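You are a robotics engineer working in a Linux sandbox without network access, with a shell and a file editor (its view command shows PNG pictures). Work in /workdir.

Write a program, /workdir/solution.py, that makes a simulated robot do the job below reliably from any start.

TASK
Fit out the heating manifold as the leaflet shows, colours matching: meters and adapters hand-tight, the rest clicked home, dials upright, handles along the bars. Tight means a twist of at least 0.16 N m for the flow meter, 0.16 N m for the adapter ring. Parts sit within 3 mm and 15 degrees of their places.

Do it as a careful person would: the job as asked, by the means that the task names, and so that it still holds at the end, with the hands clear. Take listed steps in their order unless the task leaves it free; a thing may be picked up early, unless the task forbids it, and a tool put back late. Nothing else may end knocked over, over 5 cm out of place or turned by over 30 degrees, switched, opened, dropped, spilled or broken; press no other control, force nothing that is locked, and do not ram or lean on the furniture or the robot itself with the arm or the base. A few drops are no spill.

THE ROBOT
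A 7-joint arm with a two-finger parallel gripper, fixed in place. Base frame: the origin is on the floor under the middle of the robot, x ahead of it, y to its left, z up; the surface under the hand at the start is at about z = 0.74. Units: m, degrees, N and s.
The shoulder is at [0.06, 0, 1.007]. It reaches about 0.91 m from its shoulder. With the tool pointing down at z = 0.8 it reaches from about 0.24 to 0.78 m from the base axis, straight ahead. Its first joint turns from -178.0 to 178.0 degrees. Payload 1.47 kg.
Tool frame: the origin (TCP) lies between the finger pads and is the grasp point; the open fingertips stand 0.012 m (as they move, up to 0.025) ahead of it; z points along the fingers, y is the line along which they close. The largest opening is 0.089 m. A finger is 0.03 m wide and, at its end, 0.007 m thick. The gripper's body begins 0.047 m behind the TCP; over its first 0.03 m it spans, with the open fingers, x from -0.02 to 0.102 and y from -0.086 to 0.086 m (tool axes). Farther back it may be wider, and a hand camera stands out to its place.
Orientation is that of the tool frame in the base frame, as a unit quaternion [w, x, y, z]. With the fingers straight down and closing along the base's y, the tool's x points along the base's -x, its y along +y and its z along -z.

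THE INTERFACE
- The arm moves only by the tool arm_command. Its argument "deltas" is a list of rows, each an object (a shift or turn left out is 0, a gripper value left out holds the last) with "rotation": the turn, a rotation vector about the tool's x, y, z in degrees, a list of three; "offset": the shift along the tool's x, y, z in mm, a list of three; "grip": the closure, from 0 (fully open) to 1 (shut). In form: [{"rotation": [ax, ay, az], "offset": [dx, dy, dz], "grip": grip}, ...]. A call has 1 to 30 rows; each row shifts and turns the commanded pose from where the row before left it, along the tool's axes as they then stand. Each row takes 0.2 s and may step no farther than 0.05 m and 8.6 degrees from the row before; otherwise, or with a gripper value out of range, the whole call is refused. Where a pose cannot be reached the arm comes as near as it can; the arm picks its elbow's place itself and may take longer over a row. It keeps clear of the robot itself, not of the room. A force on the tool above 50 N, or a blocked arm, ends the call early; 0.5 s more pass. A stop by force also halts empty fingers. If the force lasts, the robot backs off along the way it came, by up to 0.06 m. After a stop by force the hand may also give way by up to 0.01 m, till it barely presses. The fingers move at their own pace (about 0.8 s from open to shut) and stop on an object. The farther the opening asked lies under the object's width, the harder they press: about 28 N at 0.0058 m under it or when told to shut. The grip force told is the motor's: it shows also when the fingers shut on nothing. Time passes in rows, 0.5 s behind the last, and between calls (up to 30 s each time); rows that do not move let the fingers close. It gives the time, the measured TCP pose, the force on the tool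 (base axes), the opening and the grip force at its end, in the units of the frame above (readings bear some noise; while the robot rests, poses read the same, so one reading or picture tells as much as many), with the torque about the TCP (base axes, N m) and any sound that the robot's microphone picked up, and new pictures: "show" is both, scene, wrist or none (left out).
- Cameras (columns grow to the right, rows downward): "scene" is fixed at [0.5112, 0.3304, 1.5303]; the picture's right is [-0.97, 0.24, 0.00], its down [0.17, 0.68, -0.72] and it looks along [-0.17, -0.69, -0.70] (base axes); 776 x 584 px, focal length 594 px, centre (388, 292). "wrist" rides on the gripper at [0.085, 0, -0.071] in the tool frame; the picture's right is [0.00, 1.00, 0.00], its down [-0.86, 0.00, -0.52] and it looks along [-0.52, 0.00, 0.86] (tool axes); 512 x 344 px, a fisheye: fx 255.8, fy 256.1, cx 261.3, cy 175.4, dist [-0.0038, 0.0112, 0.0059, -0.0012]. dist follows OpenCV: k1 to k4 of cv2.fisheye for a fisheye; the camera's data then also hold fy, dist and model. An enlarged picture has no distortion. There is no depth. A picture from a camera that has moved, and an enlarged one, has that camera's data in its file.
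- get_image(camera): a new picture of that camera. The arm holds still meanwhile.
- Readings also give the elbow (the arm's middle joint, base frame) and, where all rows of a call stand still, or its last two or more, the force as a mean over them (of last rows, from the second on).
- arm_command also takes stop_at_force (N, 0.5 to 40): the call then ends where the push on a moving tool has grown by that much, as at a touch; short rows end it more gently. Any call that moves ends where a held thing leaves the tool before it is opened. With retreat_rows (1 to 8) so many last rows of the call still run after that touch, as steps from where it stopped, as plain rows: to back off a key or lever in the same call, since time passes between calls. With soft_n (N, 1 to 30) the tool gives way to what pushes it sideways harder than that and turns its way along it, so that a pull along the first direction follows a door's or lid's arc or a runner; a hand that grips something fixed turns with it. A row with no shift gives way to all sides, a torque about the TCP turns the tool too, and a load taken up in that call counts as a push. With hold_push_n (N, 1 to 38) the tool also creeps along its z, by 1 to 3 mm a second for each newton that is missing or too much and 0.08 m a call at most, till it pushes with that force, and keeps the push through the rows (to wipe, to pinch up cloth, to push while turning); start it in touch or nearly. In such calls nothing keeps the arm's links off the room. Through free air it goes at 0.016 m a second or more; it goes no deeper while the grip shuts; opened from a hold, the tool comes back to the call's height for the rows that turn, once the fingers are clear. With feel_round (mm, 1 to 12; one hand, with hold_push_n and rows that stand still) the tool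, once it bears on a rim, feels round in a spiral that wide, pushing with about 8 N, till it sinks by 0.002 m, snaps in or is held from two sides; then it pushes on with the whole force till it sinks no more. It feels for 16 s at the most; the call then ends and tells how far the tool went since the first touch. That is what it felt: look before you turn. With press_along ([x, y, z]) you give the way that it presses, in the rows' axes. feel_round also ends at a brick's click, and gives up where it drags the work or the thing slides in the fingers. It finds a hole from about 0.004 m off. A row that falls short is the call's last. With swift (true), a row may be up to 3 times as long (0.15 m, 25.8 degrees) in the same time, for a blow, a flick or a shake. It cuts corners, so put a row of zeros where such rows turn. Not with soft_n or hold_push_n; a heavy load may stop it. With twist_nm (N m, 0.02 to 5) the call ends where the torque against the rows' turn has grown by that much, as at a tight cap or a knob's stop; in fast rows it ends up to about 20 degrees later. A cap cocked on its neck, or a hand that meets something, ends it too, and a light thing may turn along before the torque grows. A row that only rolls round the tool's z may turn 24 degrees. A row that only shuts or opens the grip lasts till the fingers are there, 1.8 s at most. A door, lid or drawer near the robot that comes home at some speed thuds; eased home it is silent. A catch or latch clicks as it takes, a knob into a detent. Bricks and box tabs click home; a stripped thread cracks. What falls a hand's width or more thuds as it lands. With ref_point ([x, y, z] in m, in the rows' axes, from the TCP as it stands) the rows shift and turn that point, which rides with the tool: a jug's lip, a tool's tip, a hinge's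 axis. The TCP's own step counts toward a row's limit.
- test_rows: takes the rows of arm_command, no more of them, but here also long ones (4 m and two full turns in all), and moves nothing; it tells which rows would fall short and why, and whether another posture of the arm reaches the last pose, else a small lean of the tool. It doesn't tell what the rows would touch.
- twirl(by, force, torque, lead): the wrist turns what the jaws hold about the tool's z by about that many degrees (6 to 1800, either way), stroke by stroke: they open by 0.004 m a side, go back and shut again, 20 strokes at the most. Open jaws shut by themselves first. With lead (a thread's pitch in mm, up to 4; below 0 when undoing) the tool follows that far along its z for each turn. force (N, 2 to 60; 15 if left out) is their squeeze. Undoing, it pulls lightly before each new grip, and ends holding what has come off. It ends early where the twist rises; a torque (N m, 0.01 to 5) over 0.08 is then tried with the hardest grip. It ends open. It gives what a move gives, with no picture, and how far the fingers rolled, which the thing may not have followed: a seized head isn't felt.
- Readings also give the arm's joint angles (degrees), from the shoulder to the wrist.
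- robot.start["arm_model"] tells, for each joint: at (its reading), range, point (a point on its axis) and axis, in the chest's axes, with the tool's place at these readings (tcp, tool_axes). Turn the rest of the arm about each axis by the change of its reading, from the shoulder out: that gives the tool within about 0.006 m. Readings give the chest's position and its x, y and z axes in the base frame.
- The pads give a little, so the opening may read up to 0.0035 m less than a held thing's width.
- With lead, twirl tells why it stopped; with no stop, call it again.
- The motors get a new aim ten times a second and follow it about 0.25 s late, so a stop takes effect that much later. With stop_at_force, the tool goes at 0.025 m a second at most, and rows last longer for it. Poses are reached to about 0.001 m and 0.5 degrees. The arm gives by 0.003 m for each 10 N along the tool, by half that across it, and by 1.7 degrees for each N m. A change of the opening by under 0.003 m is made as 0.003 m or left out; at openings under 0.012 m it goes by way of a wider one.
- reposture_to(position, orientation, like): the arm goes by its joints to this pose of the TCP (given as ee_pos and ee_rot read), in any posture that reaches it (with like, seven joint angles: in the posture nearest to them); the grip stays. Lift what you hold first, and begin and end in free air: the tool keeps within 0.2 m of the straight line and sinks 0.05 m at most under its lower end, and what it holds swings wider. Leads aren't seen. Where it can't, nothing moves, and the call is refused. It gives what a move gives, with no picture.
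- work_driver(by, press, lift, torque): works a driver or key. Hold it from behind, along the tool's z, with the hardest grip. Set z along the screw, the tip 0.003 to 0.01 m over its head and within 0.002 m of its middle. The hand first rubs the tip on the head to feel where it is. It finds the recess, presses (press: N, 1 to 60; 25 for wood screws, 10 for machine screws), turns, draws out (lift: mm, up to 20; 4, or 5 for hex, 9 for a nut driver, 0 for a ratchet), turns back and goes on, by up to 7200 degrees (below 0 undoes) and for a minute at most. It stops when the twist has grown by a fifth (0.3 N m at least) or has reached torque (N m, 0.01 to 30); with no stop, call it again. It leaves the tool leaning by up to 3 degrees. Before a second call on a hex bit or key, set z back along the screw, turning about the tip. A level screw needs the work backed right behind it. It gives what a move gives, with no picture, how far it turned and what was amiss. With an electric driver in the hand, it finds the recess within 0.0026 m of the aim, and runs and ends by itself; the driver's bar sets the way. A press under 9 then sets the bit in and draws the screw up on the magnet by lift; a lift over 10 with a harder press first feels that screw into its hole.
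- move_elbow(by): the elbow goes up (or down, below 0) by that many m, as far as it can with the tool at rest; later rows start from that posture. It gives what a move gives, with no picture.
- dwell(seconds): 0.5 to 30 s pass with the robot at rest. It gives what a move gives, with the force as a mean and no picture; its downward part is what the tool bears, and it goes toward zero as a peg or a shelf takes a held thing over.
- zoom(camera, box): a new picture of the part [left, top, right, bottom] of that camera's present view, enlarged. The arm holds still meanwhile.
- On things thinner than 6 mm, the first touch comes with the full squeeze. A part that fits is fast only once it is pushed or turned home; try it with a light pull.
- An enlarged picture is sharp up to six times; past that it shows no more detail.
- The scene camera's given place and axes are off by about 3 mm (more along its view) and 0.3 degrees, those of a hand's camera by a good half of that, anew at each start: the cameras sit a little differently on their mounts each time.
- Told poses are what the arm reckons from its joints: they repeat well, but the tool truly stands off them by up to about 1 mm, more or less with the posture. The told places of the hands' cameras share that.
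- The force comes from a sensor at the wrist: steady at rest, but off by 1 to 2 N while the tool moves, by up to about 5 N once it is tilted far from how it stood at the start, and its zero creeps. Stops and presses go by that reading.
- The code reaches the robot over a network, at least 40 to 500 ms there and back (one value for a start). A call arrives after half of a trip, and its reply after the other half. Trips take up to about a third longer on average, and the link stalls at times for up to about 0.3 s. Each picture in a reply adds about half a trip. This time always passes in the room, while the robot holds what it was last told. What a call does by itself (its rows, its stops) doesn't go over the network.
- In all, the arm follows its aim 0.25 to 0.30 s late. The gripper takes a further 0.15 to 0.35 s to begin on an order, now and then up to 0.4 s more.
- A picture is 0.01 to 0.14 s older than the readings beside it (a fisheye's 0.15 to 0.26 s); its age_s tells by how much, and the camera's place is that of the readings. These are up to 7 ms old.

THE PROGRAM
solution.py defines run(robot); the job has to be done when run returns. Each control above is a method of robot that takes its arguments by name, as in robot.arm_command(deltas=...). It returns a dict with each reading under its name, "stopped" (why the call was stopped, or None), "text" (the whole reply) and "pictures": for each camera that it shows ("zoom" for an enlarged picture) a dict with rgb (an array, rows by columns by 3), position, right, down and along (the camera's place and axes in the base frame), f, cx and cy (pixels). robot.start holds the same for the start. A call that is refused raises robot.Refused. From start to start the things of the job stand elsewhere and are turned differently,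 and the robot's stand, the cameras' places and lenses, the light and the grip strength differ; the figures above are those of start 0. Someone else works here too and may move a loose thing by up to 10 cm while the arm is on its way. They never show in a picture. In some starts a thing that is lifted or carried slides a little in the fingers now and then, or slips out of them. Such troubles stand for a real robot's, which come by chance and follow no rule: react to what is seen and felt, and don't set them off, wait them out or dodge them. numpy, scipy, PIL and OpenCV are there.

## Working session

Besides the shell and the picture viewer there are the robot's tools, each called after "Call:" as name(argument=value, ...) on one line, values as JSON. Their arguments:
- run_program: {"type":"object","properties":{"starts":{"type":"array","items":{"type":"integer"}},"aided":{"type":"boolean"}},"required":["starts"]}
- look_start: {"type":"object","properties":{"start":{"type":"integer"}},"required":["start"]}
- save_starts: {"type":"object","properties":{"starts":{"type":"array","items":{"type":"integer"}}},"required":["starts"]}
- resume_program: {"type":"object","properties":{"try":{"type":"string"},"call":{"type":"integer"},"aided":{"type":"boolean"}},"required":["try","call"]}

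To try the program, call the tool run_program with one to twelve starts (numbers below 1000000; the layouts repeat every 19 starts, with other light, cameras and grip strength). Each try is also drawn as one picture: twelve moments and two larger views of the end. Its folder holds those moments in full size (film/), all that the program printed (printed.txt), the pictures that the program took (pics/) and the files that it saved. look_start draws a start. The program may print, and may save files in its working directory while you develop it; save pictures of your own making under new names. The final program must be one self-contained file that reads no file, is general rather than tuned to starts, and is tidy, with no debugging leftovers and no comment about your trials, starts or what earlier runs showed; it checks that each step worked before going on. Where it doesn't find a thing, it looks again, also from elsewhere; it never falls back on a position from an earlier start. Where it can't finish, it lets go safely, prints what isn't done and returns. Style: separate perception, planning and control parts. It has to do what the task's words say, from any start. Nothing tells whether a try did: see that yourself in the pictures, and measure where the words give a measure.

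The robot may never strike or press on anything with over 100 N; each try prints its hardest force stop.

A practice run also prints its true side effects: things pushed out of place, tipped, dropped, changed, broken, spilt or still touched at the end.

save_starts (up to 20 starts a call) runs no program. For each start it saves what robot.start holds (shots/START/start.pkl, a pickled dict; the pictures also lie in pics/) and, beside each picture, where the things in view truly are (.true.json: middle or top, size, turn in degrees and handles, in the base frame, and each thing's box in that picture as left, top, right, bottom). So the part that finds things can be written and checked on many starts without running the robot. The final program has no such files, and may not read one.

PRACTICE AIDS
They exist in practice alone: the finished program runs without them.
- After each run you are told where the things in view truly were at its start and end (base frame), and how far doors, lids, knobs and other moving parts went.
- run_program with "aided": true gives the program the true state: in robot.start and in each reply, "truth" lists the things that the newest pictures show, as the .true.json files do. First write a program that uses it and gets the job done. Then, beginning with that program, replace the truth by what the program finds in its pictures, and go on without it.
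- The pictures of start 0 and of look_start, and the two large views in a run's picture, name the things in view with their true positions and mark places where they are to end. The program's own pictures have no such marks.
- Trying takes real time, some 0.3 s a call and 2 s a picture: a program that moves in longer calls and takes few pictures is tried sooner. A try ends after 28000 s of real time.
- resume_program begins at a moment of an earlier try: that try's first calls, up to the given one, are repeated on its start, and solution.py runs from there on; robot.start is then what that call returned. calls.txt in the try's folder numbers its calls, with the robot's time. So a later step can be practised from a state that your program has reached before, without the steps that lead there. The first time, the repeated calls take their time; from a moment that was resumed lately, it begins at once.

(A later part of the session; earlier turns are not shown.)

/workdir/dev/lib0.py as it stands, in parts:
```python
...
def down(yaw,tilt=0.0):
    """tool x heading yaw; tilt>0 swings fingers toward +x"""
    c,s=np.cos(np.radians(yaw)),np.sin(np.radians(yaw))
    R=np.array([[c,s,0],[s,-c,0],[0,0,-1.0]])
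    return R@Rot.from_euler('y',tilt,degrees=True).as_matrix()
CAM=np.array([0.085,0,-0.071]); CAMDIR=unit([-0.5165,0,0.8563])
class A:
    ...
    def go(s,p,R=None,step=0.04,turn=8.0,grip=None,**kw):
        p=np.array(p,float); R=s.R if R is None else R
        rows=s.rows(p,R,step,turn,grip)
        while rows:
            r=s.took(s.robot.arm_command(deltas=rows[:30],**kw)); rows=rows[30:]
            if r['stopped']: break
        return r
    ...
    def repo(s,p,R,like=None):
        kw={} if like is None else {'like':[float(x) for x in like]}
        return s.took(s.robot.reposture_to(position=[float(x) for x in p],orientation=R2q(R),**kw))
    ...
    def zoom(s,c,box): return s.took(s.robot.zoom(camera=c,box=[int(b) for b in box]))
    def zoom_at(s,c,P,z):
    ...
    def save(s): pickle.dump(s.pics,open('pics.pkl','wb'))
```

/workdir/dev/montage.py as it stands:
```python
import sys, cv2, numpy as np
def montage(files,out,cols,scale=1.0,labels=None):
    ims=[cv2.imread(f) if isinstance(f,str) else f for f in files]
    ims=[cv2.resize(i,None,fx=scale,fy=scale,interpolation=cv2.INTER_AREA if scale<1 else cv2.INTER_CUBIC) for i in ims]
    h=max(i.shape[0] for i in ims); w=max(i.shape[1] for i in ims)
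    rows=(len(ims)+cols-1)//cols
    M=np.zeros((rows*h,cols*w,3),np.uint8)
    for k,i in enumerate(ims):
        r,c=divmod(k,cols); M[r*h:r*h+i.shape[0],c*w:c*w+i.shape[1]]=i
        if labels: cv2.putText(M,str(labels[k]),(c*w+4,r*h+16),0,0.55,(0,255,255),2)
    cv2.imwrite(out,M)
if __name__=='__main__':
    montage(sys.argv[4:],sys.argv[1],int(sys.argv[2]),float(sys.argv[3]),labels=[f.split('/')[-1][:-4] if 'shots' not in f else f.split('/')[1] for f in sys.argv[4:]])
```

```bash
cd /workdir; d=runs/003_start0/pics; python3 dev/montage.py view/m.png 3 1.2 $d/{006,009,012,016,019,023,026,030}_zoom.png $d/005_wrist.png;  python3 dev/montage.py view/m2.png 2 1.0 $d/{032,035,039}_zoom.png $d/040_wrist.png; cat $d/006_zoom.json; python3 -c "
import cv2;print(cv2.imread('$d/006_zoom.png').shape)"
```

```text
{"position": [0.4148, -0.43, 1.0995], "right": [-0.7418, -0.6705, 0.0026], "down": [-0.6705, 0.7419, 0.0025], "along": [-0.0037, 0.0, -1.0], "f": 447.6, "cx": 258.8, "cy": 258.8, "age_s": 0.228}(512, 512, 3)
```

View /workdir/view/m.png

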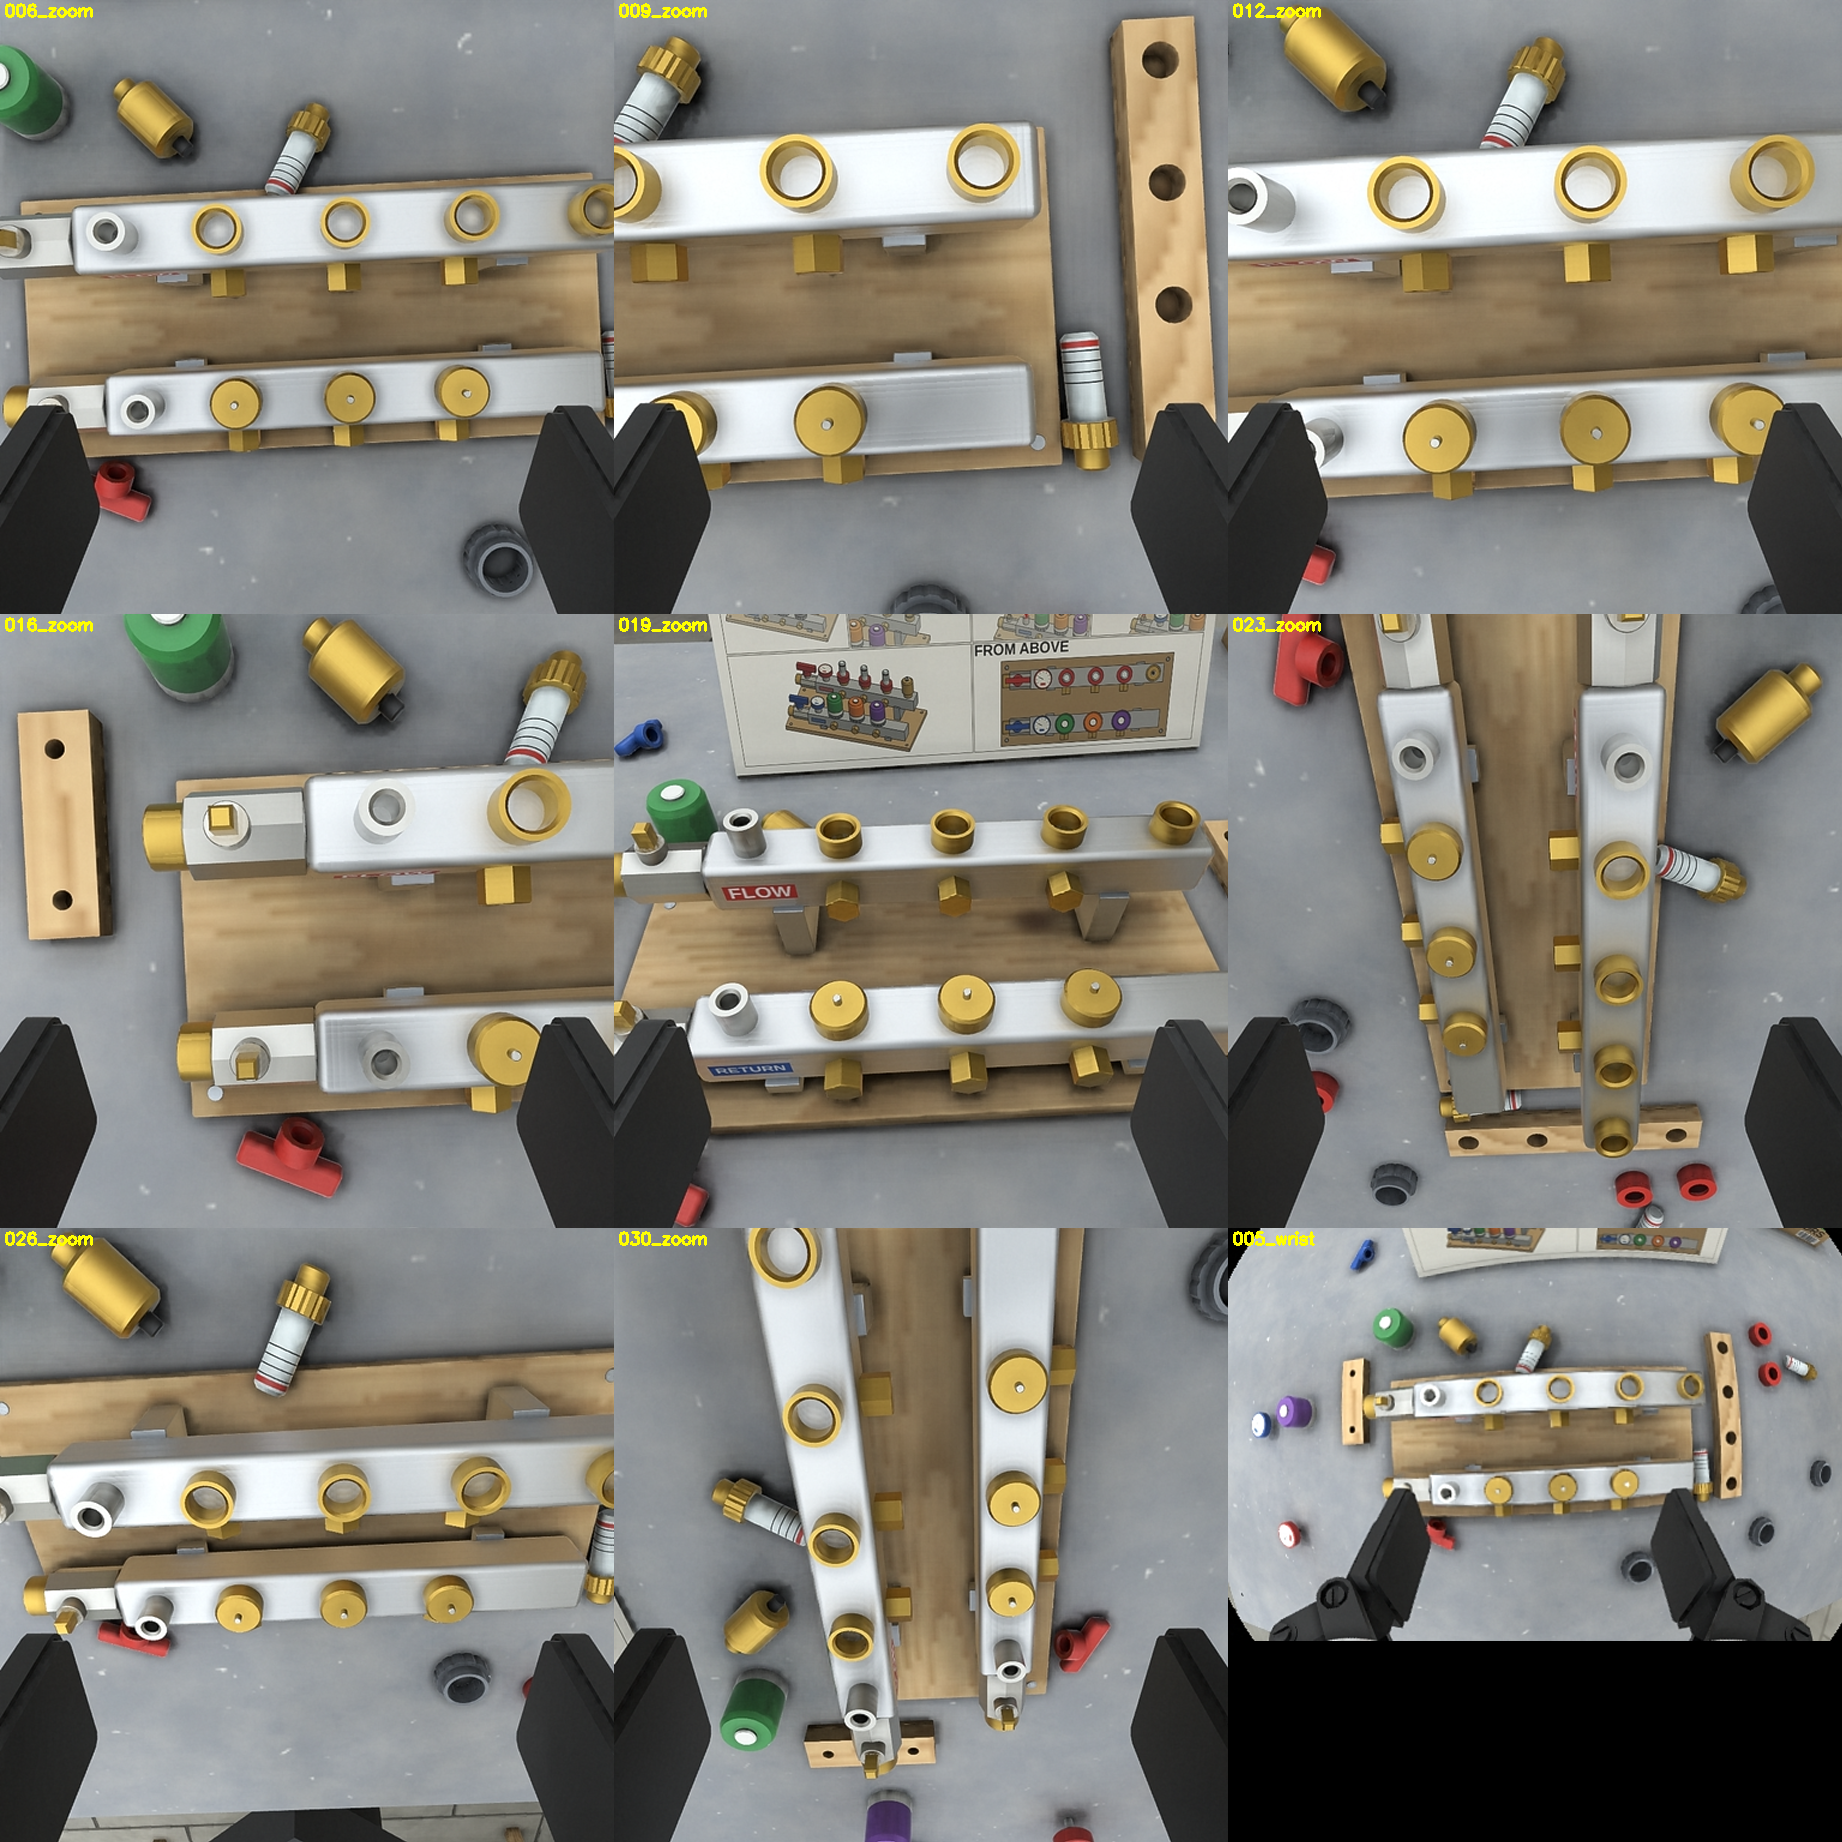

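View /workdir/view/m2.png

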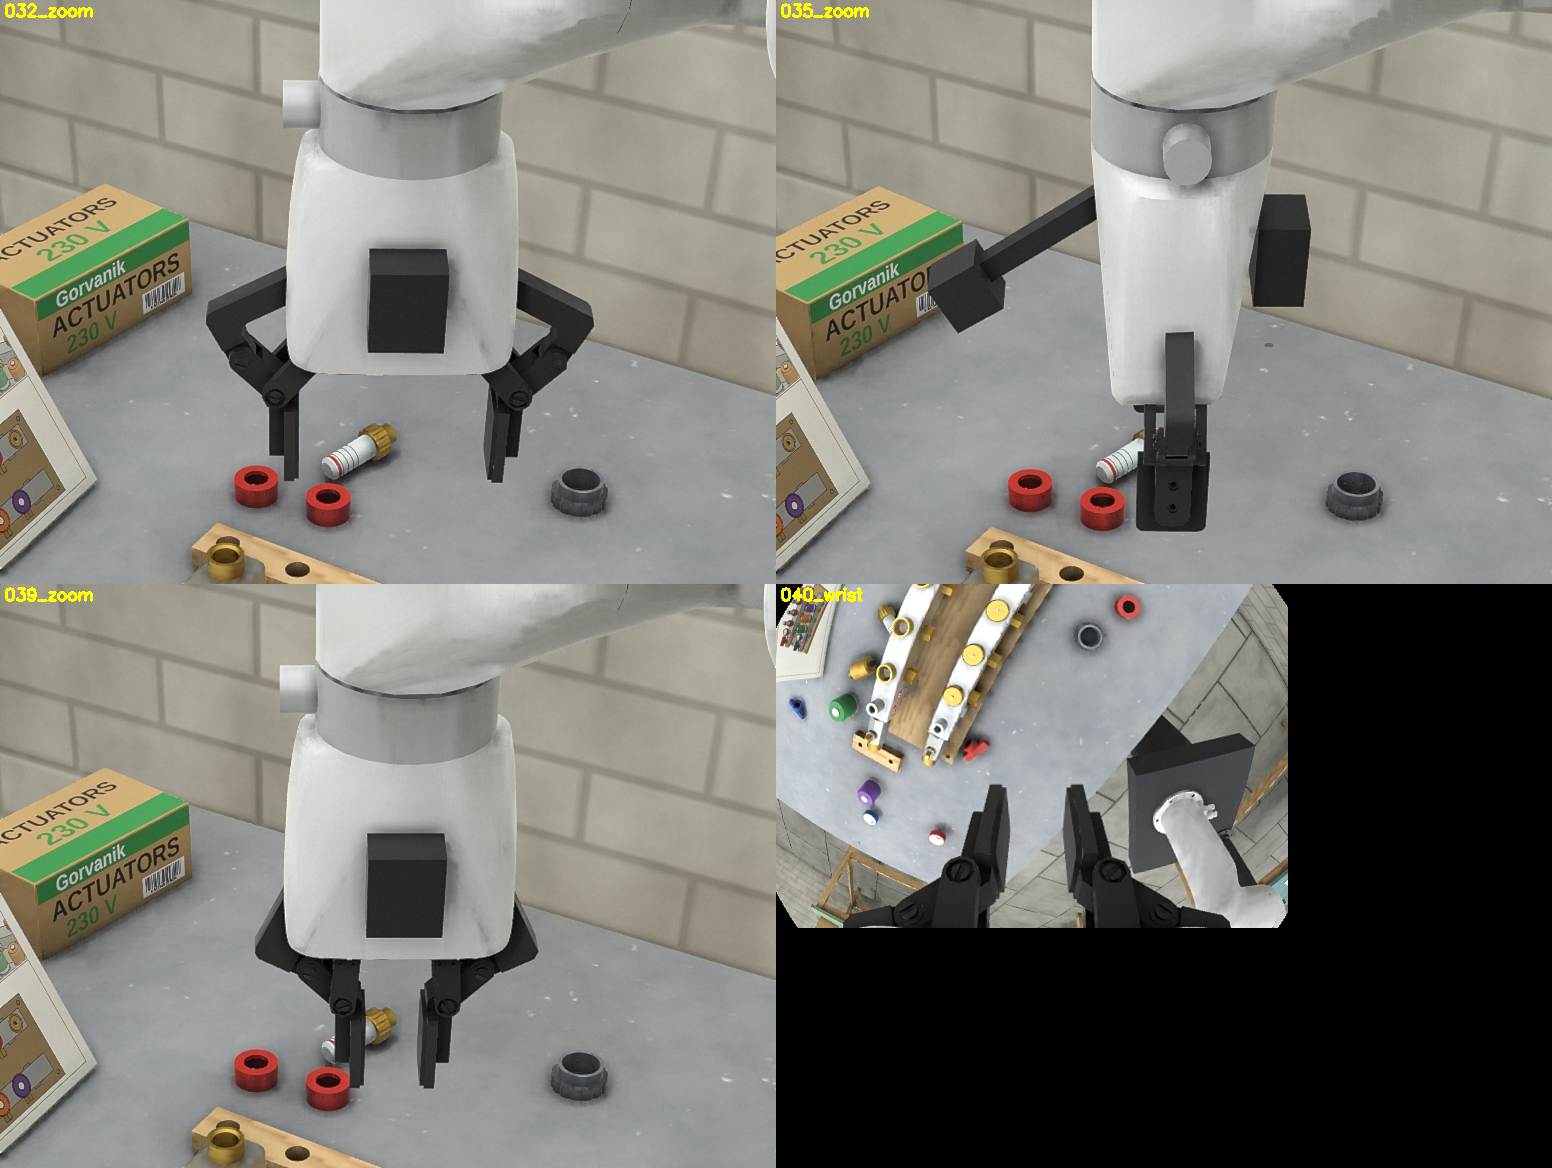

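```bash
cd /workdir; cat >> dev/lib0.py <<'E'

class Kin:
    def __init__(s,start):
        m=start['arm_model']; C=np.array(start['chest axes']).T; c=np.array(start['chest position'])
        s.at=np.radians(m['at']); s.rng=np.radians(m['range'])
        s.pt=np.array(m['point'])@C.T+c; s.ax=np.array(m['axis'])@C.T; s.ax/=np.linalg.norm(s.ax,axis=1)[:,None]
        s.tcp=C@np.array(m['tcp'])+c; s.R0=C@np.array(m['tool_axes']).T
    def fk(s,q):
        R=np.eye(3); t=np.zeros(3); P=[];Ax=[]
        for i in range(7):
            P.append(R@s.pt[i]+t); Ax.append(R@s.ax[i])
            Ri=Rot.from_rotvec(s.ax[i]*(q[i]-s.at[i])).as_matrix()
            t=t+R@(s.pt[i]-Ri@s.pt[i]); R=R@Ri
        return R@s.tcp+t,R@s.R0,np.array(P),np.array(Ax)
    def ik(s,p,R,q0=None):
        best=None
        az=np.arctan2(p[1],p[0]-0.06)
        seeds=[q0] if q0 is not None else [np.array([az,0,0,1.6,j5,1.2,j7]) for j5 in (0,-1.2,1.2) for j7 in (0,-2,2)]
        for q in seeds:
            q=np.array(q,float)
            for it in range(60):
                pp,RR,P,Ax=s.fk(q)
                e=np.r_[p-pp,0.3*Rot.from_matrix(R@RR.T).as_rotvec()]
                if np.linalg.norm(e)<1e-4: break
                J=np.vstack([np.cross(Ax,pp-P).T,0.3*Ax.T]); W=np.diag([1,1,0.1,1,1,1,1.])
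                dq=W@J.T@np.linalg.solve(J@W@J.T+1e-4*np.eye(6),e); dq*=min(1,0.4/np.abs(dq).max())
                q=np.clip(q+dq,s.rng[:,0]+0.03,s.rng[:,1]-0.03)
            if np.linalg.norm(e)<1e-3:
                c=abs(q[2])+0.3*abs(q[4])+0.1*abs(q[6])
                if best is None or c<best[0]: best=(c,q)
        return None if best is None else np.degrees(best[1])
def jump(a,kin,p,R):
    q=kin.ik(np.array(p,float),R)
    if q is None: print('no ik',p); return None
    t=a.r['time']
    try: r=a.repo(p,R,q)
    except a.robot.Refused as e: print('refused',e); return None
    print('jump dt %.1f'%(a.r['time']-t),'dq',np.round(np.array(a.r['joint angles'])-q,1),'q',np.round(q),'err',np.round((a.p-p)*1000,1),r['stopped'])
    return r
E
cat > dev/e2.py <<'E'
def run(robot):
    a=A(robot); t0=time.time(); kin=Kin(robot.start)
    def view(C,yaw,tilt,dist,z=(3,)):
        C=np.array(C); R=down(yaw,tilt); p=C-R@CAMDIR*dist-R@CAM
        if a.p[2]<1.0: a.go([*a.p[:2],1.0])
        if jump(a,kin,[p[0],p[1],max(p[2],1.0)],R) is None: return
        if p[2]<1.0: a.go(p,R)
        for k in z: a.zoom_at('wrist',C,k)
    view([0.236,-0.529,0.752],-47,31,0.22,(3,))
    print(a.r['text'])
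    view([0.567,-0.453,0.756],-47,31,0.24,(3,))
    view([0.432,-0.259,0.749],-47,31,0.2,(3,))
    view([0.432,-0.259,0.749],-130,31,0.2,(3,))
    view([0.591,-0.081,0.756],0,31,0.18,(3,))
    view([0.216,-0.391,0.749],-60,31,0.18,(3,))
    view([0.152,-0.425,0.748],-60,31,0.18,(3,))
    for C in ([0.591,-0.081,0.756],[0.463,-0.036,0.765],[0.216,-0.391,0.749],[0.152,-0.425,0.748],[0.432,-0.259,0.749]):
        view(C,100 if C[0]>0.4 and C[1]>-0.2 else -150,-30,0.2,(3,))
    a.zoom('wrist',[0,0,100,100]); a.zoom('wrist',[0,0,512,344]); a.zoom('wrist',[56,0,456,344]);a.zoom('wrist',[240,150,280,190])
    for p in a.pics[-4:]: print({k:(v if k!='rgb' else v.shape) for k,v in p.items() if k not in('truth',)})
    a.save(); print('real',time.time()-t0)
E
cat dev/lib0.py dev/e2.py > solution.py
```

```text
(no output)
```

Call:
run_program(starts=[0])

```text
start 0: the program ran to its end; ended at 76 s after 49 calls; force stops 0; side effects: none; picture: runs/004_start0/film.png
truly, at the start (base frame, m): flow meter middle [0.196, -0.77, 0.752], turned 109.0 degrees; locking collar middle [0.281, -0.748, 0.748], turned 11.0 degrees; adapter ring middle [0.216, -0.391, 0.749], turned 58.0 degrees; green actuator middle [0.636, -0.408, 0.765], turned -110.0 degrees; flow meter middle [0.486, -0.498, 0.757], turned -14.0 degrees; locking collar middle [0.235, -0.713, 0.748], turned 142.0 degrees; adapter ring middle [0.091, -0.542, 0.749], turned -93.0 degrees; orange actuator middle [0.463, -0.036, 0.765], turned 33.0 degrees; flow meter middle [0.236, -0.529, 0.752], turned 43.0 degrees; locking collar middle [0.152, -0.425, 0.748], turned -159.0 degrees; adapter ring middle [0.048, -0.686, 0.749], turned 25.0 degrees; purple actuator middle [0.688, -0.229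, 0.765], turned -58.0 degrees; air vent middle [0.567, -0.453, 0.756], turned -2.0 degrees; red thermometer middle [0.591, -0.081, 0.756], turned -60.0 degrees; red valve handle middle [0.432, -0.259, 0.749], turned -159.0 degrees; blue thermometer middle [0.738, -0.163, 0.756], turned -171.0 degrees
truly, at the end (base frame, m): flow meter middle [0.196, -0.77, 0.752], turned 109.0 degrees; locking collar middle [0.281, -0.748, 0.748], turned 11.0 degrees; adapter ring middle [0.216, -0.391, 0.749], turned 58.0 degrees; green actuator middle [0.636, -0.408, 0.765], turned -110.0 degrees; flow meter middle [0.486, -0.498, 0.757], turned -14.0 degrees; locking collar middle [0.235, -0.713, 0.748], turned 142.0 degrees; adapter ring middle [0.091, -0.542, 0.749], turned -93.0 degrees; orange actuator middle [0.463, -0.036, 0.765], turned 33.0 degrees; locking collar middle [0.152, -0.425, 0.748], turned -159.0 degrees; purple actuator middle [0.688, -0.229, 0.765], turned -58.0 degrees; air vent middle [0.567, -0.453, 0.756], turned -2.0 degrees; red thermometer middle [0.591, -0.081, 0.756], turned -60.0 degrees; red valve handle middle [0.432, -0.259, 0.749], turned -159.0 degrees; blue thermometer middle [0.738, -0.163, 0.756], turned -171.0 degrees; blue valve handle middle [0.788, -0.455, 0.749], turned 112.0 degrees
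] q [-10. -13.  -0. 137.  12.  25. -20.] err [0.2 0.4 0.5] None
refused it found no way there; nothing moved
jump dt 2.6 dq [ 2.1  0.1 -2.1 -0.2 -2.1  0.1  1.5] q [-82. -34.  -1. 153.  20.  34. -37.] err [-0.5 -0.6  0.3] None
jump dt 3.5 dq [-0.9  0.   0.8 -0.1  0.   0.2 -0.2] q [ 10.   7.   0. 107. -32.  70. -77.] err [-0.5 -0.9  0.1] None
jump dt 2.2 dq [-0.2  0.1  0.2 -0.  -0.  -0.1 -0. ] q [ 20. -13.   0. 129. -31.  73. -68.] err [ 0.8 -0.2 -0.1] None
jump dt 3.3 dq [ 3.1  0.  -3.1 -0.1  0.1 -0.   0. ] q [-91.   3.  -0. 110.  26.  84.  53.] err [ 0.2 -0.4  0.1] None
jump dt 1.9 dq [ 2.  -0.  -2.1 -0.1  0.2  0.3 -0.2] q [-98.  11.   0. 100.  23.  89.  48.] err [ 0.  -0.   0.6] None
jump dt 2.6 dq [ 1.3  0.2 -1.3 -0.1 -0.3 -0.1  0.2] q [-57. -11.   0. 128.  33.  66.  78.] err [-0.1 -1.3 -0.6] None
{'position': array([ 0.2813, -0.3454,  0.8469]), 'right': array([-0.4999,  0.8661, -0.0008]), 'down': array([0.4206, 0.2436, 0.8739]), 'along': array([ 0.757 ,  0.4365, -0.4861]), 'f': 285.7, 'cx': 612.6, 'cy': 612.6, 'age_s': 0.218, 'rgb': (512, 512, 3), 'kind': 'zoom', 'ee_pos': [0.3758, -0.2911, 0.8282], 'ee_rot': [0.249, -0.25, 0.933, 0.067], 'q': [-52.8, 5.9, -0.8, 138.0, 46.9, 42.8, 59.3], 'width': 0.0889}
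{'position': array([ 0.2812, -0.3454,  0.8469]), 'right': array([-0.4998,  0.8661, -0.0007]), 'down': array([0.4206, 0.2435, 0.8739]), 'along': array([ 0.7571,  0.4365, -0.4861]), 'f': 119.4, 'cx': 255.8, 'cy': 255.8, 'age_s': 0.243, 'rgb': (512, 512, 3), 'kind': 'zoom', 'ee_pos': [0.3758, -0.2911, 0.8282], 'ee_rot': [0.249, -0.25, 0.933, 0.067], 'q': [-52.8, 5.9, -0.8, 138.0, 46.9, 42.8, 59.3], 'width': 0.0889}
{'position': array([ 0.2813, -0.3454,  0.8469]), 'right': array([-0.4999,  0.8661, -0.0007]), 'down': array([0.4206, 0.2435, 0.8739]), 'along': array([ 0.757 ,  0.4365, -0.4861]), 'f': 206.3, 'cx': 267.0, 'cy': 262.3, 'age_s': 0.225, 'rgb': (512, 512, 3), 'kind': 'zoom', 'ee_pos': [0.3758, -0.2911, 0.8282], 'ee_rot': [0.249, -0.25, 0.933, 0.067], 'q': [-52.8, 5.9, -0.8, 138.0, 46.9, 42.8, 59.3], 'width': 0.0889}
{'position': array([ 0.2813, -0.3454,  0.8469]), 'right': array([-0.4999,  0.8661, -0.0007]), 'down': array([0.4206, 0.2435, 0.8739]), 'along': array([ 0.7571,  0.4365, -0.4861]), 'f': 1910.0, 'cx': 265.4, 'cy': 296.5, 'age_s': 0.226, 'rgb': (512, 512, 3), 'kind': 'zoom', 'ee_pos': [0.3758, -0.2911, 0.8282], 'ee_rot': [0.249, -0.25, 0.933, 0.067], 'q': [-52.8, 5.9, -0.8, 138.0, 46.9, 42.8, 59.3], 'width': 0.0889}
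real 38.616058588027954
```

```bash
cd /workdir; d=$(ls -d runs/* | tail -1); cat $d/printed.txt | head -28; python3 dev/montage.py view/m.png 4 0.9 $d/pics/*zoom.png
```

```text
jump dt 3.8 dq [ 4.1  0.  -4.   0.  -0.5 -0.1  0.1] q [-77.  -7.   0. 129.  28.  33. -50.] err [ 0.4 -0.1 -0.2] None
time: 5.3
ee_pos: [0.2102, -0.5031, 0.8678]
ee_rot: [0.107, 0.883, -0.386, 0.246]
wrist_force: [0.1, -0.3, 0.1]
moment: [0.04, 0.0, 0.02]
width: 0.0889
finger_force: 0.1
joint angles: [-70.0, 7.6, -3.1, 134.1, 54.5, 16.4, -75.6]
elbow: [0.0889, -0.0861, 1.29]
joints allow a turn about the tool's z of: [250.0, -100.0]
chest position: [0.0001, 0.0001, 1.0071]
chest axes: [[1.0, 0.0, 0.0], [0.0, 1.0, 0.0], [0.0, 0.0, 1.0]]
jump dt 2.1 dq [ 1.5 -0.  -1.6 -0.1  0.6  0.  -0.4] q [-41.  13.  -0. 107.  -6.  29.  11.] err [-0.3 -0.5  0.4] None
jump dt 1.9 dq [-0.9 -0.3  0.8  0.3  1.1 -0.4 -0.9] q [-33. -31.   1. 151. -15.  30.  26.] err [-0.6  0.4  0.3] None
jump dt 2.9 dq [-2.8  0.   3.1 -0.1 -0.4  0.2  0.6] q [-17.   5.   1. 108. -29.  82. 122.] err [0.1 0.2 0.7] None
jump dt 3.7 dq [ 3.4 -0.2 -3.3  0.2 -2.3 -0.5  2. ] q [-10. -13.  -0. 137.  12.  25. -20.] err [0.2 0.4 0.5] None
refused it found no way there; nothing moved
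jump dt 2.6 dq [ 2.1  0.1 -2.1 -0.2 -2.1  0.1  1.5] q [-82. -34.  -1. 153.  20.  34. -37.] err [-0.5 -0.6  0.3] None
jump dt 3.5 dq [-0.9  0.   0.8 -0.1  0.   0.2 -0.2] q [ 10.   7.   0. 107. -32.  70. -77.] err [-0.5 -0.9  0.1] None
jump dt 2.2 dq [-0.2  0.1  0.2 -0.  -0.  -0.1 -0. ] q [ 20. -13.   0. 129. -31.  73. -68.] err [ 0.8 -0.2 -0.1] None
jump dt 3.3 dq [ 3.1  0.  -3.1 -0.1  0.1 -0.   0. ] q [-91.   3.  -0. 110.  26.  84.  53.] err [ 0.2 -0.4  0.1] None
jump dt 1.9 dq [ 2.  -0.  -2.1 -0.1  0.2  0.3 -0.2] q [-98.  11.   0. 100.  23.  89.  48.] err [ 0.  -0.   0.6] None
jump dt 2.6 dq [ 1.3  0.2 -1.3 -0.1 -0.3 -0.1  0.2] q [-57. -11.   0. 128.  33.  66.  78.] err [-0.1 -1.3 -0.6] None
{'position': array([ 0.2813, -0.3454,  0.8469]), 'right': array([-0.4999,  0.8661, -0.0008]), 'down': array([0.4206, 0.2436, 0.8739]), 'along': array([ 0.757 ,  0.4365, -0.4861]), 'f': 285.7, 'cx': 612.6, 'cy': 612.6, 'age_s': 0.218, 'rgb': (512, 512, 3), 'kind': 'zoom', 'ee_pos': [0.3758, -0.2911, 0.8282], 'ee_rot': [0.249, -0.25, 0.933, 0.067], 'q': [-52.8, 5.9, -0.8, 138.0, 46.9, 42.8, 59.3], 'width': 0.0889}
{'position': array([ 0.2812, -0.3454,  0.8469]), 'right': array([-0.4998,  0.8661, -0.0007]), 'down': array([0.4206, 0.2435, 0.8739]), 'along': array([ 0.7571,  0.4365, -0.4861]), 'f': 119.4, 'cx': 255.8, 'cy': 255.8, 'age_s': 0.243, 'rgb': (512, 512, 3), 'kind': 'zoom', 'ee_pos': [0.3758, -0.2911, 0.8282], 'ee_rot': [0.249, -0.25, 0.933, 0.067], 'q': [-52.8, 5.9, -0.8, 138.0, 46.9, 42.8, 59.3], 'width': 0.0889}
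{'position': array([ 0.2813, -0.3454,  0.8469]), 'right': array([-0.4999,  0.8661, -0.0007]), 'down': array([0.4206, 0.2435, 0.8739]), 'along': array([ 0.757 ,  0.4365, -0.4861]), 'f': 206.3, 'cx': 267.0, 'cy': 262.3, 'age_s': 0.225, 'rgb': (512, 512, 3), 'kind': 'zoom', 'ee_pos': [0.3758, -0.2911, 0.8282], 'ee_rot': [0.249, -0.25, 0.933, 0.067], 'q': [-52.8, 5.9, -0.8, 138.0, 46.9, 42.8, 59.3], 'width': 0.0889}
{'position': array([ 0.2813, -0.3454,  0.8469]), 'right': array([-0.4999,  0.8661, -0.0007]), 'down': array([0.4206, 0.2435, 0.8739]), 'along': array([ 0.7571,  0.4365, -0.4861]), 'f': 1910.0, 'cx': 265.4, 'cy': 296.5, 'age_s': 0.226, 'rgb': (512, 512, 3), 'kind': 'zoom', 'ee_pos': [0.3758, -0.2911, 0.8282], 'ee_rot': [0.249, -0.25, 0.933, 0.067], 'q': [-52.8, 5.9, -0.8, 138.0, 46.9, 42.8, 59.3], 'width': 0.0889}
```

View /workdir/view/m.png

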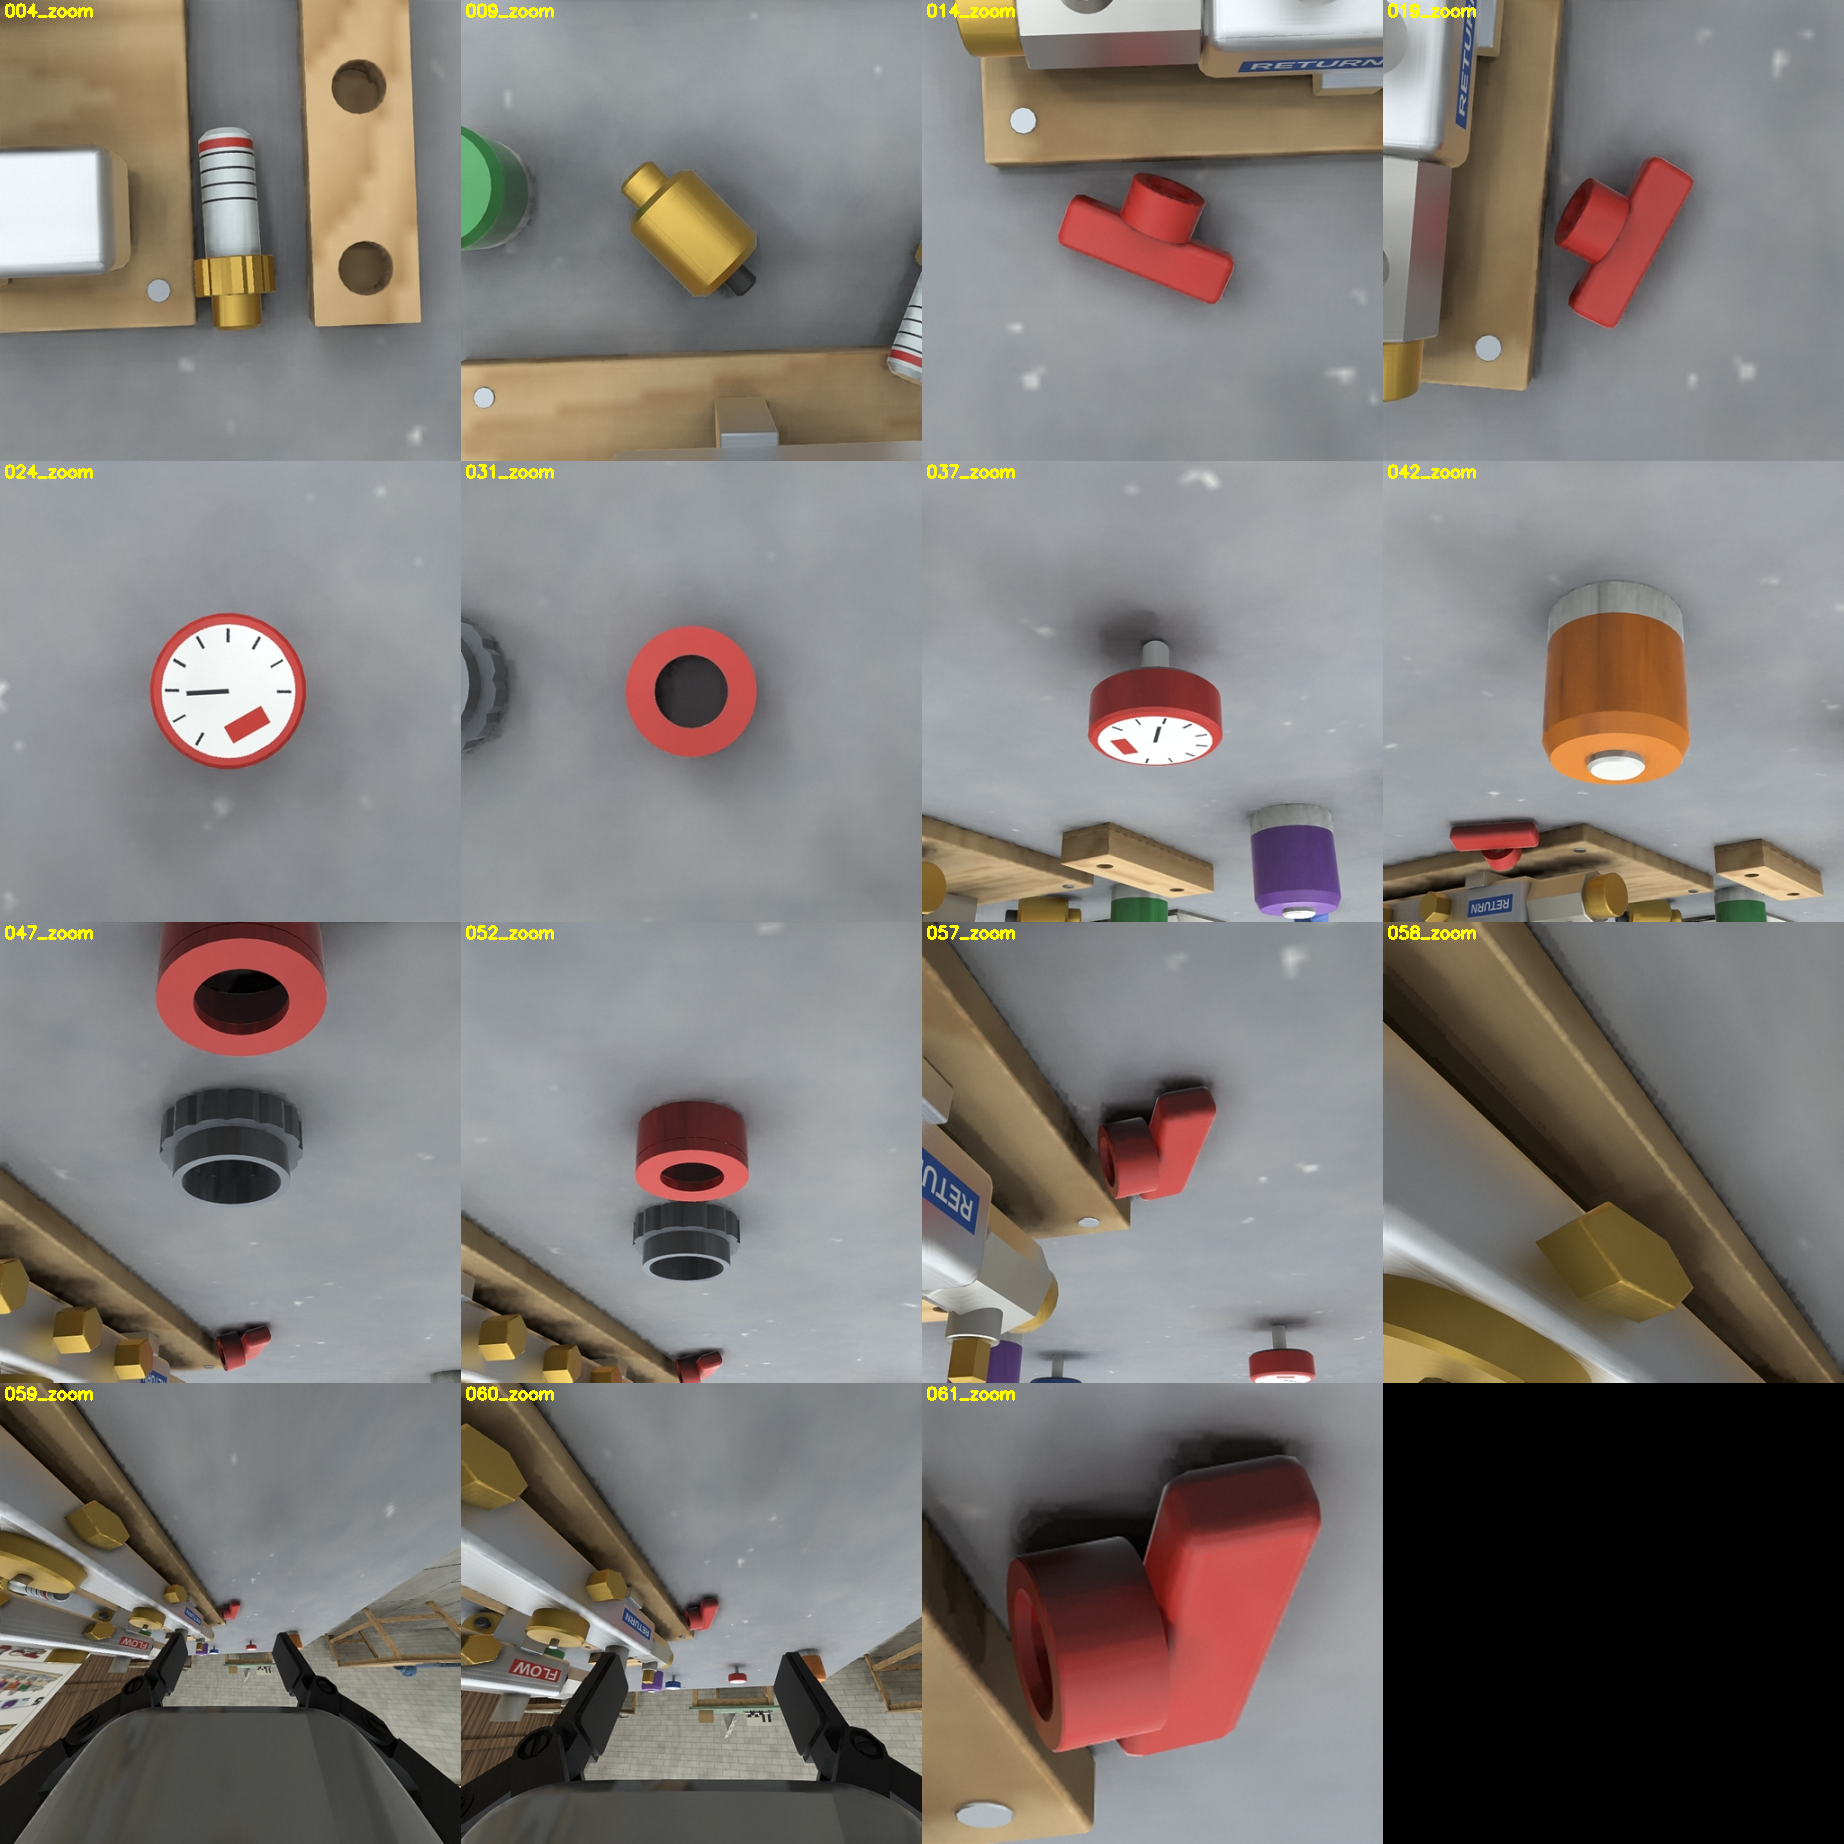

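```bash
cd /workdir; cat > dev/geo.py <<'E'
import json, cv2, numpy as np, pickle
np.set_printoptions(precision=4, suppress=True, linewidth=200)
def load(path):
    c=json.load(open(path+'.json')); c={k:(np.array(v) if isinstance(v,list) else v) for k,v in c.items()}
    c['rgb']=cv2.imread(path+'.png')[:,:,::-1].copy(); return c
def ray(c,u,v):
    d=c['along']+c['right']*(u-c['cx'])/c['f']+c['down']*(v-c['cy'])/c['f']; return d/np.linalg.norm(d)
def proj(c,P):
    d=np.asarray(P)-c['position']; z=d@c['along']; return np.stack([c['cx']+c['f']*(d@c['right'])/z,c['cy']+c['f']*(d@c['down'])/z],-1)
def tri(obs):
    A=np.zeros((3,3));b=np.zeros(3)
    for c,u,v in obs:
        d=ray(c,u,v);M=np.eye(3)-np.outer(d,d);A+=M;b+=M@c['position']
    return np.linalg.solve(A,b)
def onz(c,u,v,z):
    d=ray(c,u,v); return c['position']+d*(z-c['position'][2])/d[2]
E
python3 - <<'E'
import sys; sys.path.insert(0,'dev')
from geo import *
d='runs/003_start0/pics/'
A,B,C,D,E,F,G=[load(d+n+'_zoom') for n in ('006','019','026','016','009','023','030')]
def o(c,col,row,u,v): return (c,(u-614*col)/1.2,(v-614*row)/1.2)
a=[(217,229),(344,222),(470,215),(106,231),(235,405),(350,399),(465,392),(138,411)]
b=[(839,829),(952,824),(1065,820),(741,820),(838,1003),(966,997),(1092,990),(731,1000)]
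c=[(208,1502),(344,1496),(480,1487),(90,1518),(238,1614),(343,1613),(449,1607),(151,1626)]
P=np.array([tri([o(A,0,0,*a[i]),o(B,1,1,*b[i]),o(C,0,2,*c[i])]) for i in range(8)])
print(P)
X=P[2]-P[0]+P[6]-P[4];X[2]=0;X/=np.linalg.norm(X);Y=np.cross([0,0,1],X);O=(P[1]+P[5])/2;O[2]=0.74
M=np.array([X,Y,[0,0,1]]); print(O,np.degrees(np.arctan2(X[1],X[0])));L=lambda p:np.round((p-O)@M.T*1000,1)
print(L(P))
print('vent',L(tri([o(E,1,0,983,160),o(B,1,1,1175,817),o(F,2,1,1613,1143),o(G,1,2,783,1252)])))
print('stemF',L(tri([o(D,0,1,219,817),o(B,1,1,642,825),o(G,1,2,872,1772)])))
print('stemR',L(tri([o(D,0,1,248,1070),o(G,1,2,1008,1726),o(C,0,2,66,1625)])))
print('rack2',L(tri([o(D,0,1,54,749),o(G,1,2,828,1754)])),L(tri([o(D,0,1,62,900),o(G,1,2,913,1751)])))
print('rack4',L(tri([o(E,1,0,1174,305),o(F,2,1,1468,1143)])),L(tri([o(E,1,0,1167,183),o(F,2,1,1537,1140)])))
for z in (0.74,0.752): print('board',z,L(onz(*o(D,0,1,176,781),z)),L(onz(*o(D,0,1,192,1116),z)),L(onz(*o(E,1,0,1044,127),z)),L(onz(*o(E,1,0,1062,463),z)))
print('leaflet',L(onz(*o(B,1,1,736,776),0.74)),L(onz(*o(B,1,1,1200,747),0.74)))
E
```

```text
[[ 0.4753 -0.4291  0.8344]
 [ 0.4309 -0.4736  0.835 ]
 [ 0.3868 -0.5184  0.8342]
 [ 0.5117 -0.3926  0.8437]
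 [ 0.4102 -0.3635  0.8028]
 [ 0.3651 -0.4079  0.8047]
 [ 0.3209 -0.453   0.8045]
 [ 0.4463 -0.3279  0.8103]]
[ 0.398  -0.4407  0.74  ] -134.82434471459172
[[ -62.7   46.6   94.4]
 [   0.1   46.5   95. ]
 [  63.    46.8   94.2]
 [-114.3   46.7  103.7]
 [ -63.3  -45.8   62.8]
 [  -0.1  -46.5   64.7]
 [  63.1  -46.    64.5]
 [-114.1  -45.3   70.3]]
vent [125.8  45.7  95.6]
stemF [-166.3   46.1  102.4]
stemR [-165.9  -44.8   69.3]
rack2 [-257.4  100.4   18.1] [-257.4   27.1   18.5]
rack4 [201.7 -35.   43.6] [193.9  17.4  54.7]
board 0.74 [-203.3   86.8    0. ] [-204.3  -87.6    0. ] [169.2  87.    0. ] [168.4 -87.6   0. ]
board 0.752 [-200.5   83.6   12. ] [-201.5  -83.4   12. ] [166.2  83.2  12. ] [165.4 -83.9  12. ]
leaflet [-174.3  234.     0. ] [260.7 254.4   0. ]
```

```bash
cd /workdir; cat > dev/fitman.py <<'E'
import sys; sys.path.insert(0,'dev')
from geo import *
from scipy.spatial.transform import Rotation as Rot
from scipy.optimize import least_squares
from scipy.ndimage import map_coordinates
d='runs/003_start0/pics/'
V=[load(d+n+'_zoom') for n in ('006','009','012','016','019','023','026','030')]
names=['x','y','yaw','cx','cy','cz','rx','ry','rz','pitch','yF','zF','zR','roF','riF','rR','xw','zwF','zwR','rwo','rwi','xv','zv','rvo','rvi']
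p0=np.array([398,-440.7,-134.8,0,0,0,0,0,0,63,46.2,95,64.5,11.5,8.5,13,-114,103.5,70.3,8,4.5,126,95.5,11.5,8.5])
def circles(p):
    g=dict(zip(names,p)); C=[]
    for k in (-1,0,1):
        C+=[(k*g['pitch'],g['yF'],g['zF'],g['roF']),(k*g['pitch'],g['yF'],g['zF'],g['riF']),(k*g['pitch'],-g['yF'],g['zR'],g['rR'])]
    C+=[(g['xv'],g['yF'],g['zv'],g['rvo']),(g['xv'],g['yF'],g['zv'],g['rvi'])]
    for y,z in((g['yF'],g['zwF']),(-g['yF'],g['zwR'])): C+=[(g['xw'],y,z,g['rwo']),(g['xw'],y,z,g['rwi'])]
    return np.array(C)
th=np.linspace(0,2*np.pi,48,endpoint=False)
def pts(p,dth=0):
    C=circles(p); P=np.stack([C[:,:1]+C[:,3:]*np.cos(th+dth),C[:,1:2]+C[:,3:]*np.sin(th+dth),C[:,2:3]+0*th],-1).reshape(-1,3)
    return (Rot.from_euler('z',p[2],degrees=True).apply(P)+[p[0],p[1],740])/1000
def pr(c,p,P):
    Rc=np.array([c['right'],c['down'],c['along']]); X=(P-c['position'])@Rc.T
    X=Rot.from_rotvec(np.radians(p[6:9])).apply(X-p[3:6]/1000)
    return np.c_[c['cx']-0.5+c['f']*X[:,0]/X[:,2],c['cy']-0.5+c['f']*X[:,1]/X[:,2]]
p=p0.copy()
for W in (3,2.5,2,1.5,1.5,1.5):
    obs=[]
    for c in V:
        uv=pr(c,p,pts(p)); t=pr(c,p,pts(p,0.01))-uv; n=np.c_[t[:,1],-t[:,0]]; n/=np.linalg.norm(n,axis=1)[:,None]
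        s=np.arange(-W-0.5,W+0.6,0.25); S=uv[:,None]+s[None,:,None]*n[:,None]
        im=cv2.GaussianBlur(c['rgb'].astype(np.float32),(0,0),0.5)
        I=np.stack([map_coordinates(im[...,k],[S[...,1],S[...,0]],order=3,mode='nearest') for k in range(3)],-1)
        G=np.linalg.norm(I[:,4:]-I[:,:-4],axis=-1); k=G.argmax(1); ok=(k>0)&(k<G.shape[1]-1)&(G.max(1)>18)&(uv>3).all(1)&(uv<508).all(1)
        obs.append((ok,(uv+s[2:-2][k][:,None]*n),n))
    def res(q):
        P=pts(q); return np.concatenate([((pr(c,q,P)-m)*n).sum(1)[ok] for c,(ok,m,n) in zip(V,obs)]+[q[3:6]/2,q[6:9]/0.3])
    r=least_squares(res,p,loss='cauchy',f_scale=0.4); p=r.x
    print(np.median(np.abs(r.fun)),len(r.fun))
print({k:round(float(v),2) for k,v in zip(names,p)})
for c,(ok,m,n) in zip(V,obs): e=((pr(c,p,pts(p))-m)*n).sum(1)[ok]; print(len(e),np.median(abs(e)).round(2),end='; ')
from montage import montage
out=[]
for c in V[:6]:
    im=cv2.resize(c['rgb'][:,:,::-1],None,fx=1.3,fy=1.3)
    for u in (pr(c,p,pts(p))+0.5)*1.3-0.5: 
        if 0<u[0]<660 and 0<u[1]<660: im[int(round(u[1])),int(round(u[0]))]=(255,0,255)
    out.append(im)
montage(out,'view/m.png',3)
E
python3 dev/fitman.py
```

```text
0.7024139050592204 3645
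0.6676830871588577 3617
0.5529041863935334 3517
0.37942225460685114 3308
0.3564808389285567 3389
0.339439126781898 3436
{'x': 397.89, 'y': -441.01, 'yaw': -134.83, 'cx': 0.1, 'cy': 1.05, 'cz': 4.54, 'rx': -0.24, 'ry': 0.0, 'rz': 0.13, 'pitch': 62.52, 'yF': 45.34, 'zF': 94.55, 'zR': 63.55, 'roF': 9.89, 'riF': 8.47, 'rR': 12.69, 'xw': -112.99, 'zwF': 101.83, 'zwR': 69.23, 'rwo': 8.03, 'rwi': 4.64, 'xv': 124.03, 'zv': 96.59, 'rvo': 11.7, 'rvi': 9.47}
534 0.28; 192 0.59; 438 0.21; 168 0.65; 558 0.3; 486 0.34; 496 0.45; 558 0.45; 
```

```bash
cd /workdir; cat > dev/e3.py <<'E'
def run(robot):
    a=A(robot); t0=time.time(); kin=Kin(robot.start)
    M=Rot.from_euler('z',-134.83,degrees=True).as_matrix(); O=np.array([0.3979,-0.441,0.74])
    W=lambda *p: O+M@np.array(p)/1000
    def view(C,yaw,tilt,dist,L):
        C=np.array(C); R=down(yaw,tilt); p=C-R@CAMDIR*dist-R@CAM
        if a.p[2]<1.0: a.go([*a.p[:2],1.0])
        if jump(a,kin,[p[0],p[1],max(p[2],1.0)],R) is None: return
        if p[2]<1.0: a.go(p,R)
        for P,k in L: a.zoom_at('wrist',P,k)
    F=[(W(0,46,95),6),(W(126,46,95),6),(W(0,-46,64),6),(W(-140,46,100),3.5),(W(-140,-46,68),3.5)]
    view(W(0,0,80),-45,25,0.26,F)
    view(W(0,0,80),-135,0,0.26,F)
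    view(W(0,0,80),45,0,0.26,F)
    view(W(0,0,80),-45,-10,0.26,F)
    view(W(220,0,20),-135,0,0.26,[(W(220,0,20),2)])
    view(W(220,0,20),-45,10,0.26,[(W(220,0,20),2)])
    view(W(220,0,20),45,-10,0.26,[(W(220,0,20),2)])
    a.save(); print('real',time.time()-t0)
E
cat dev/lib0.py dev/e3.py > solution.py
```

```text
(no output)
```

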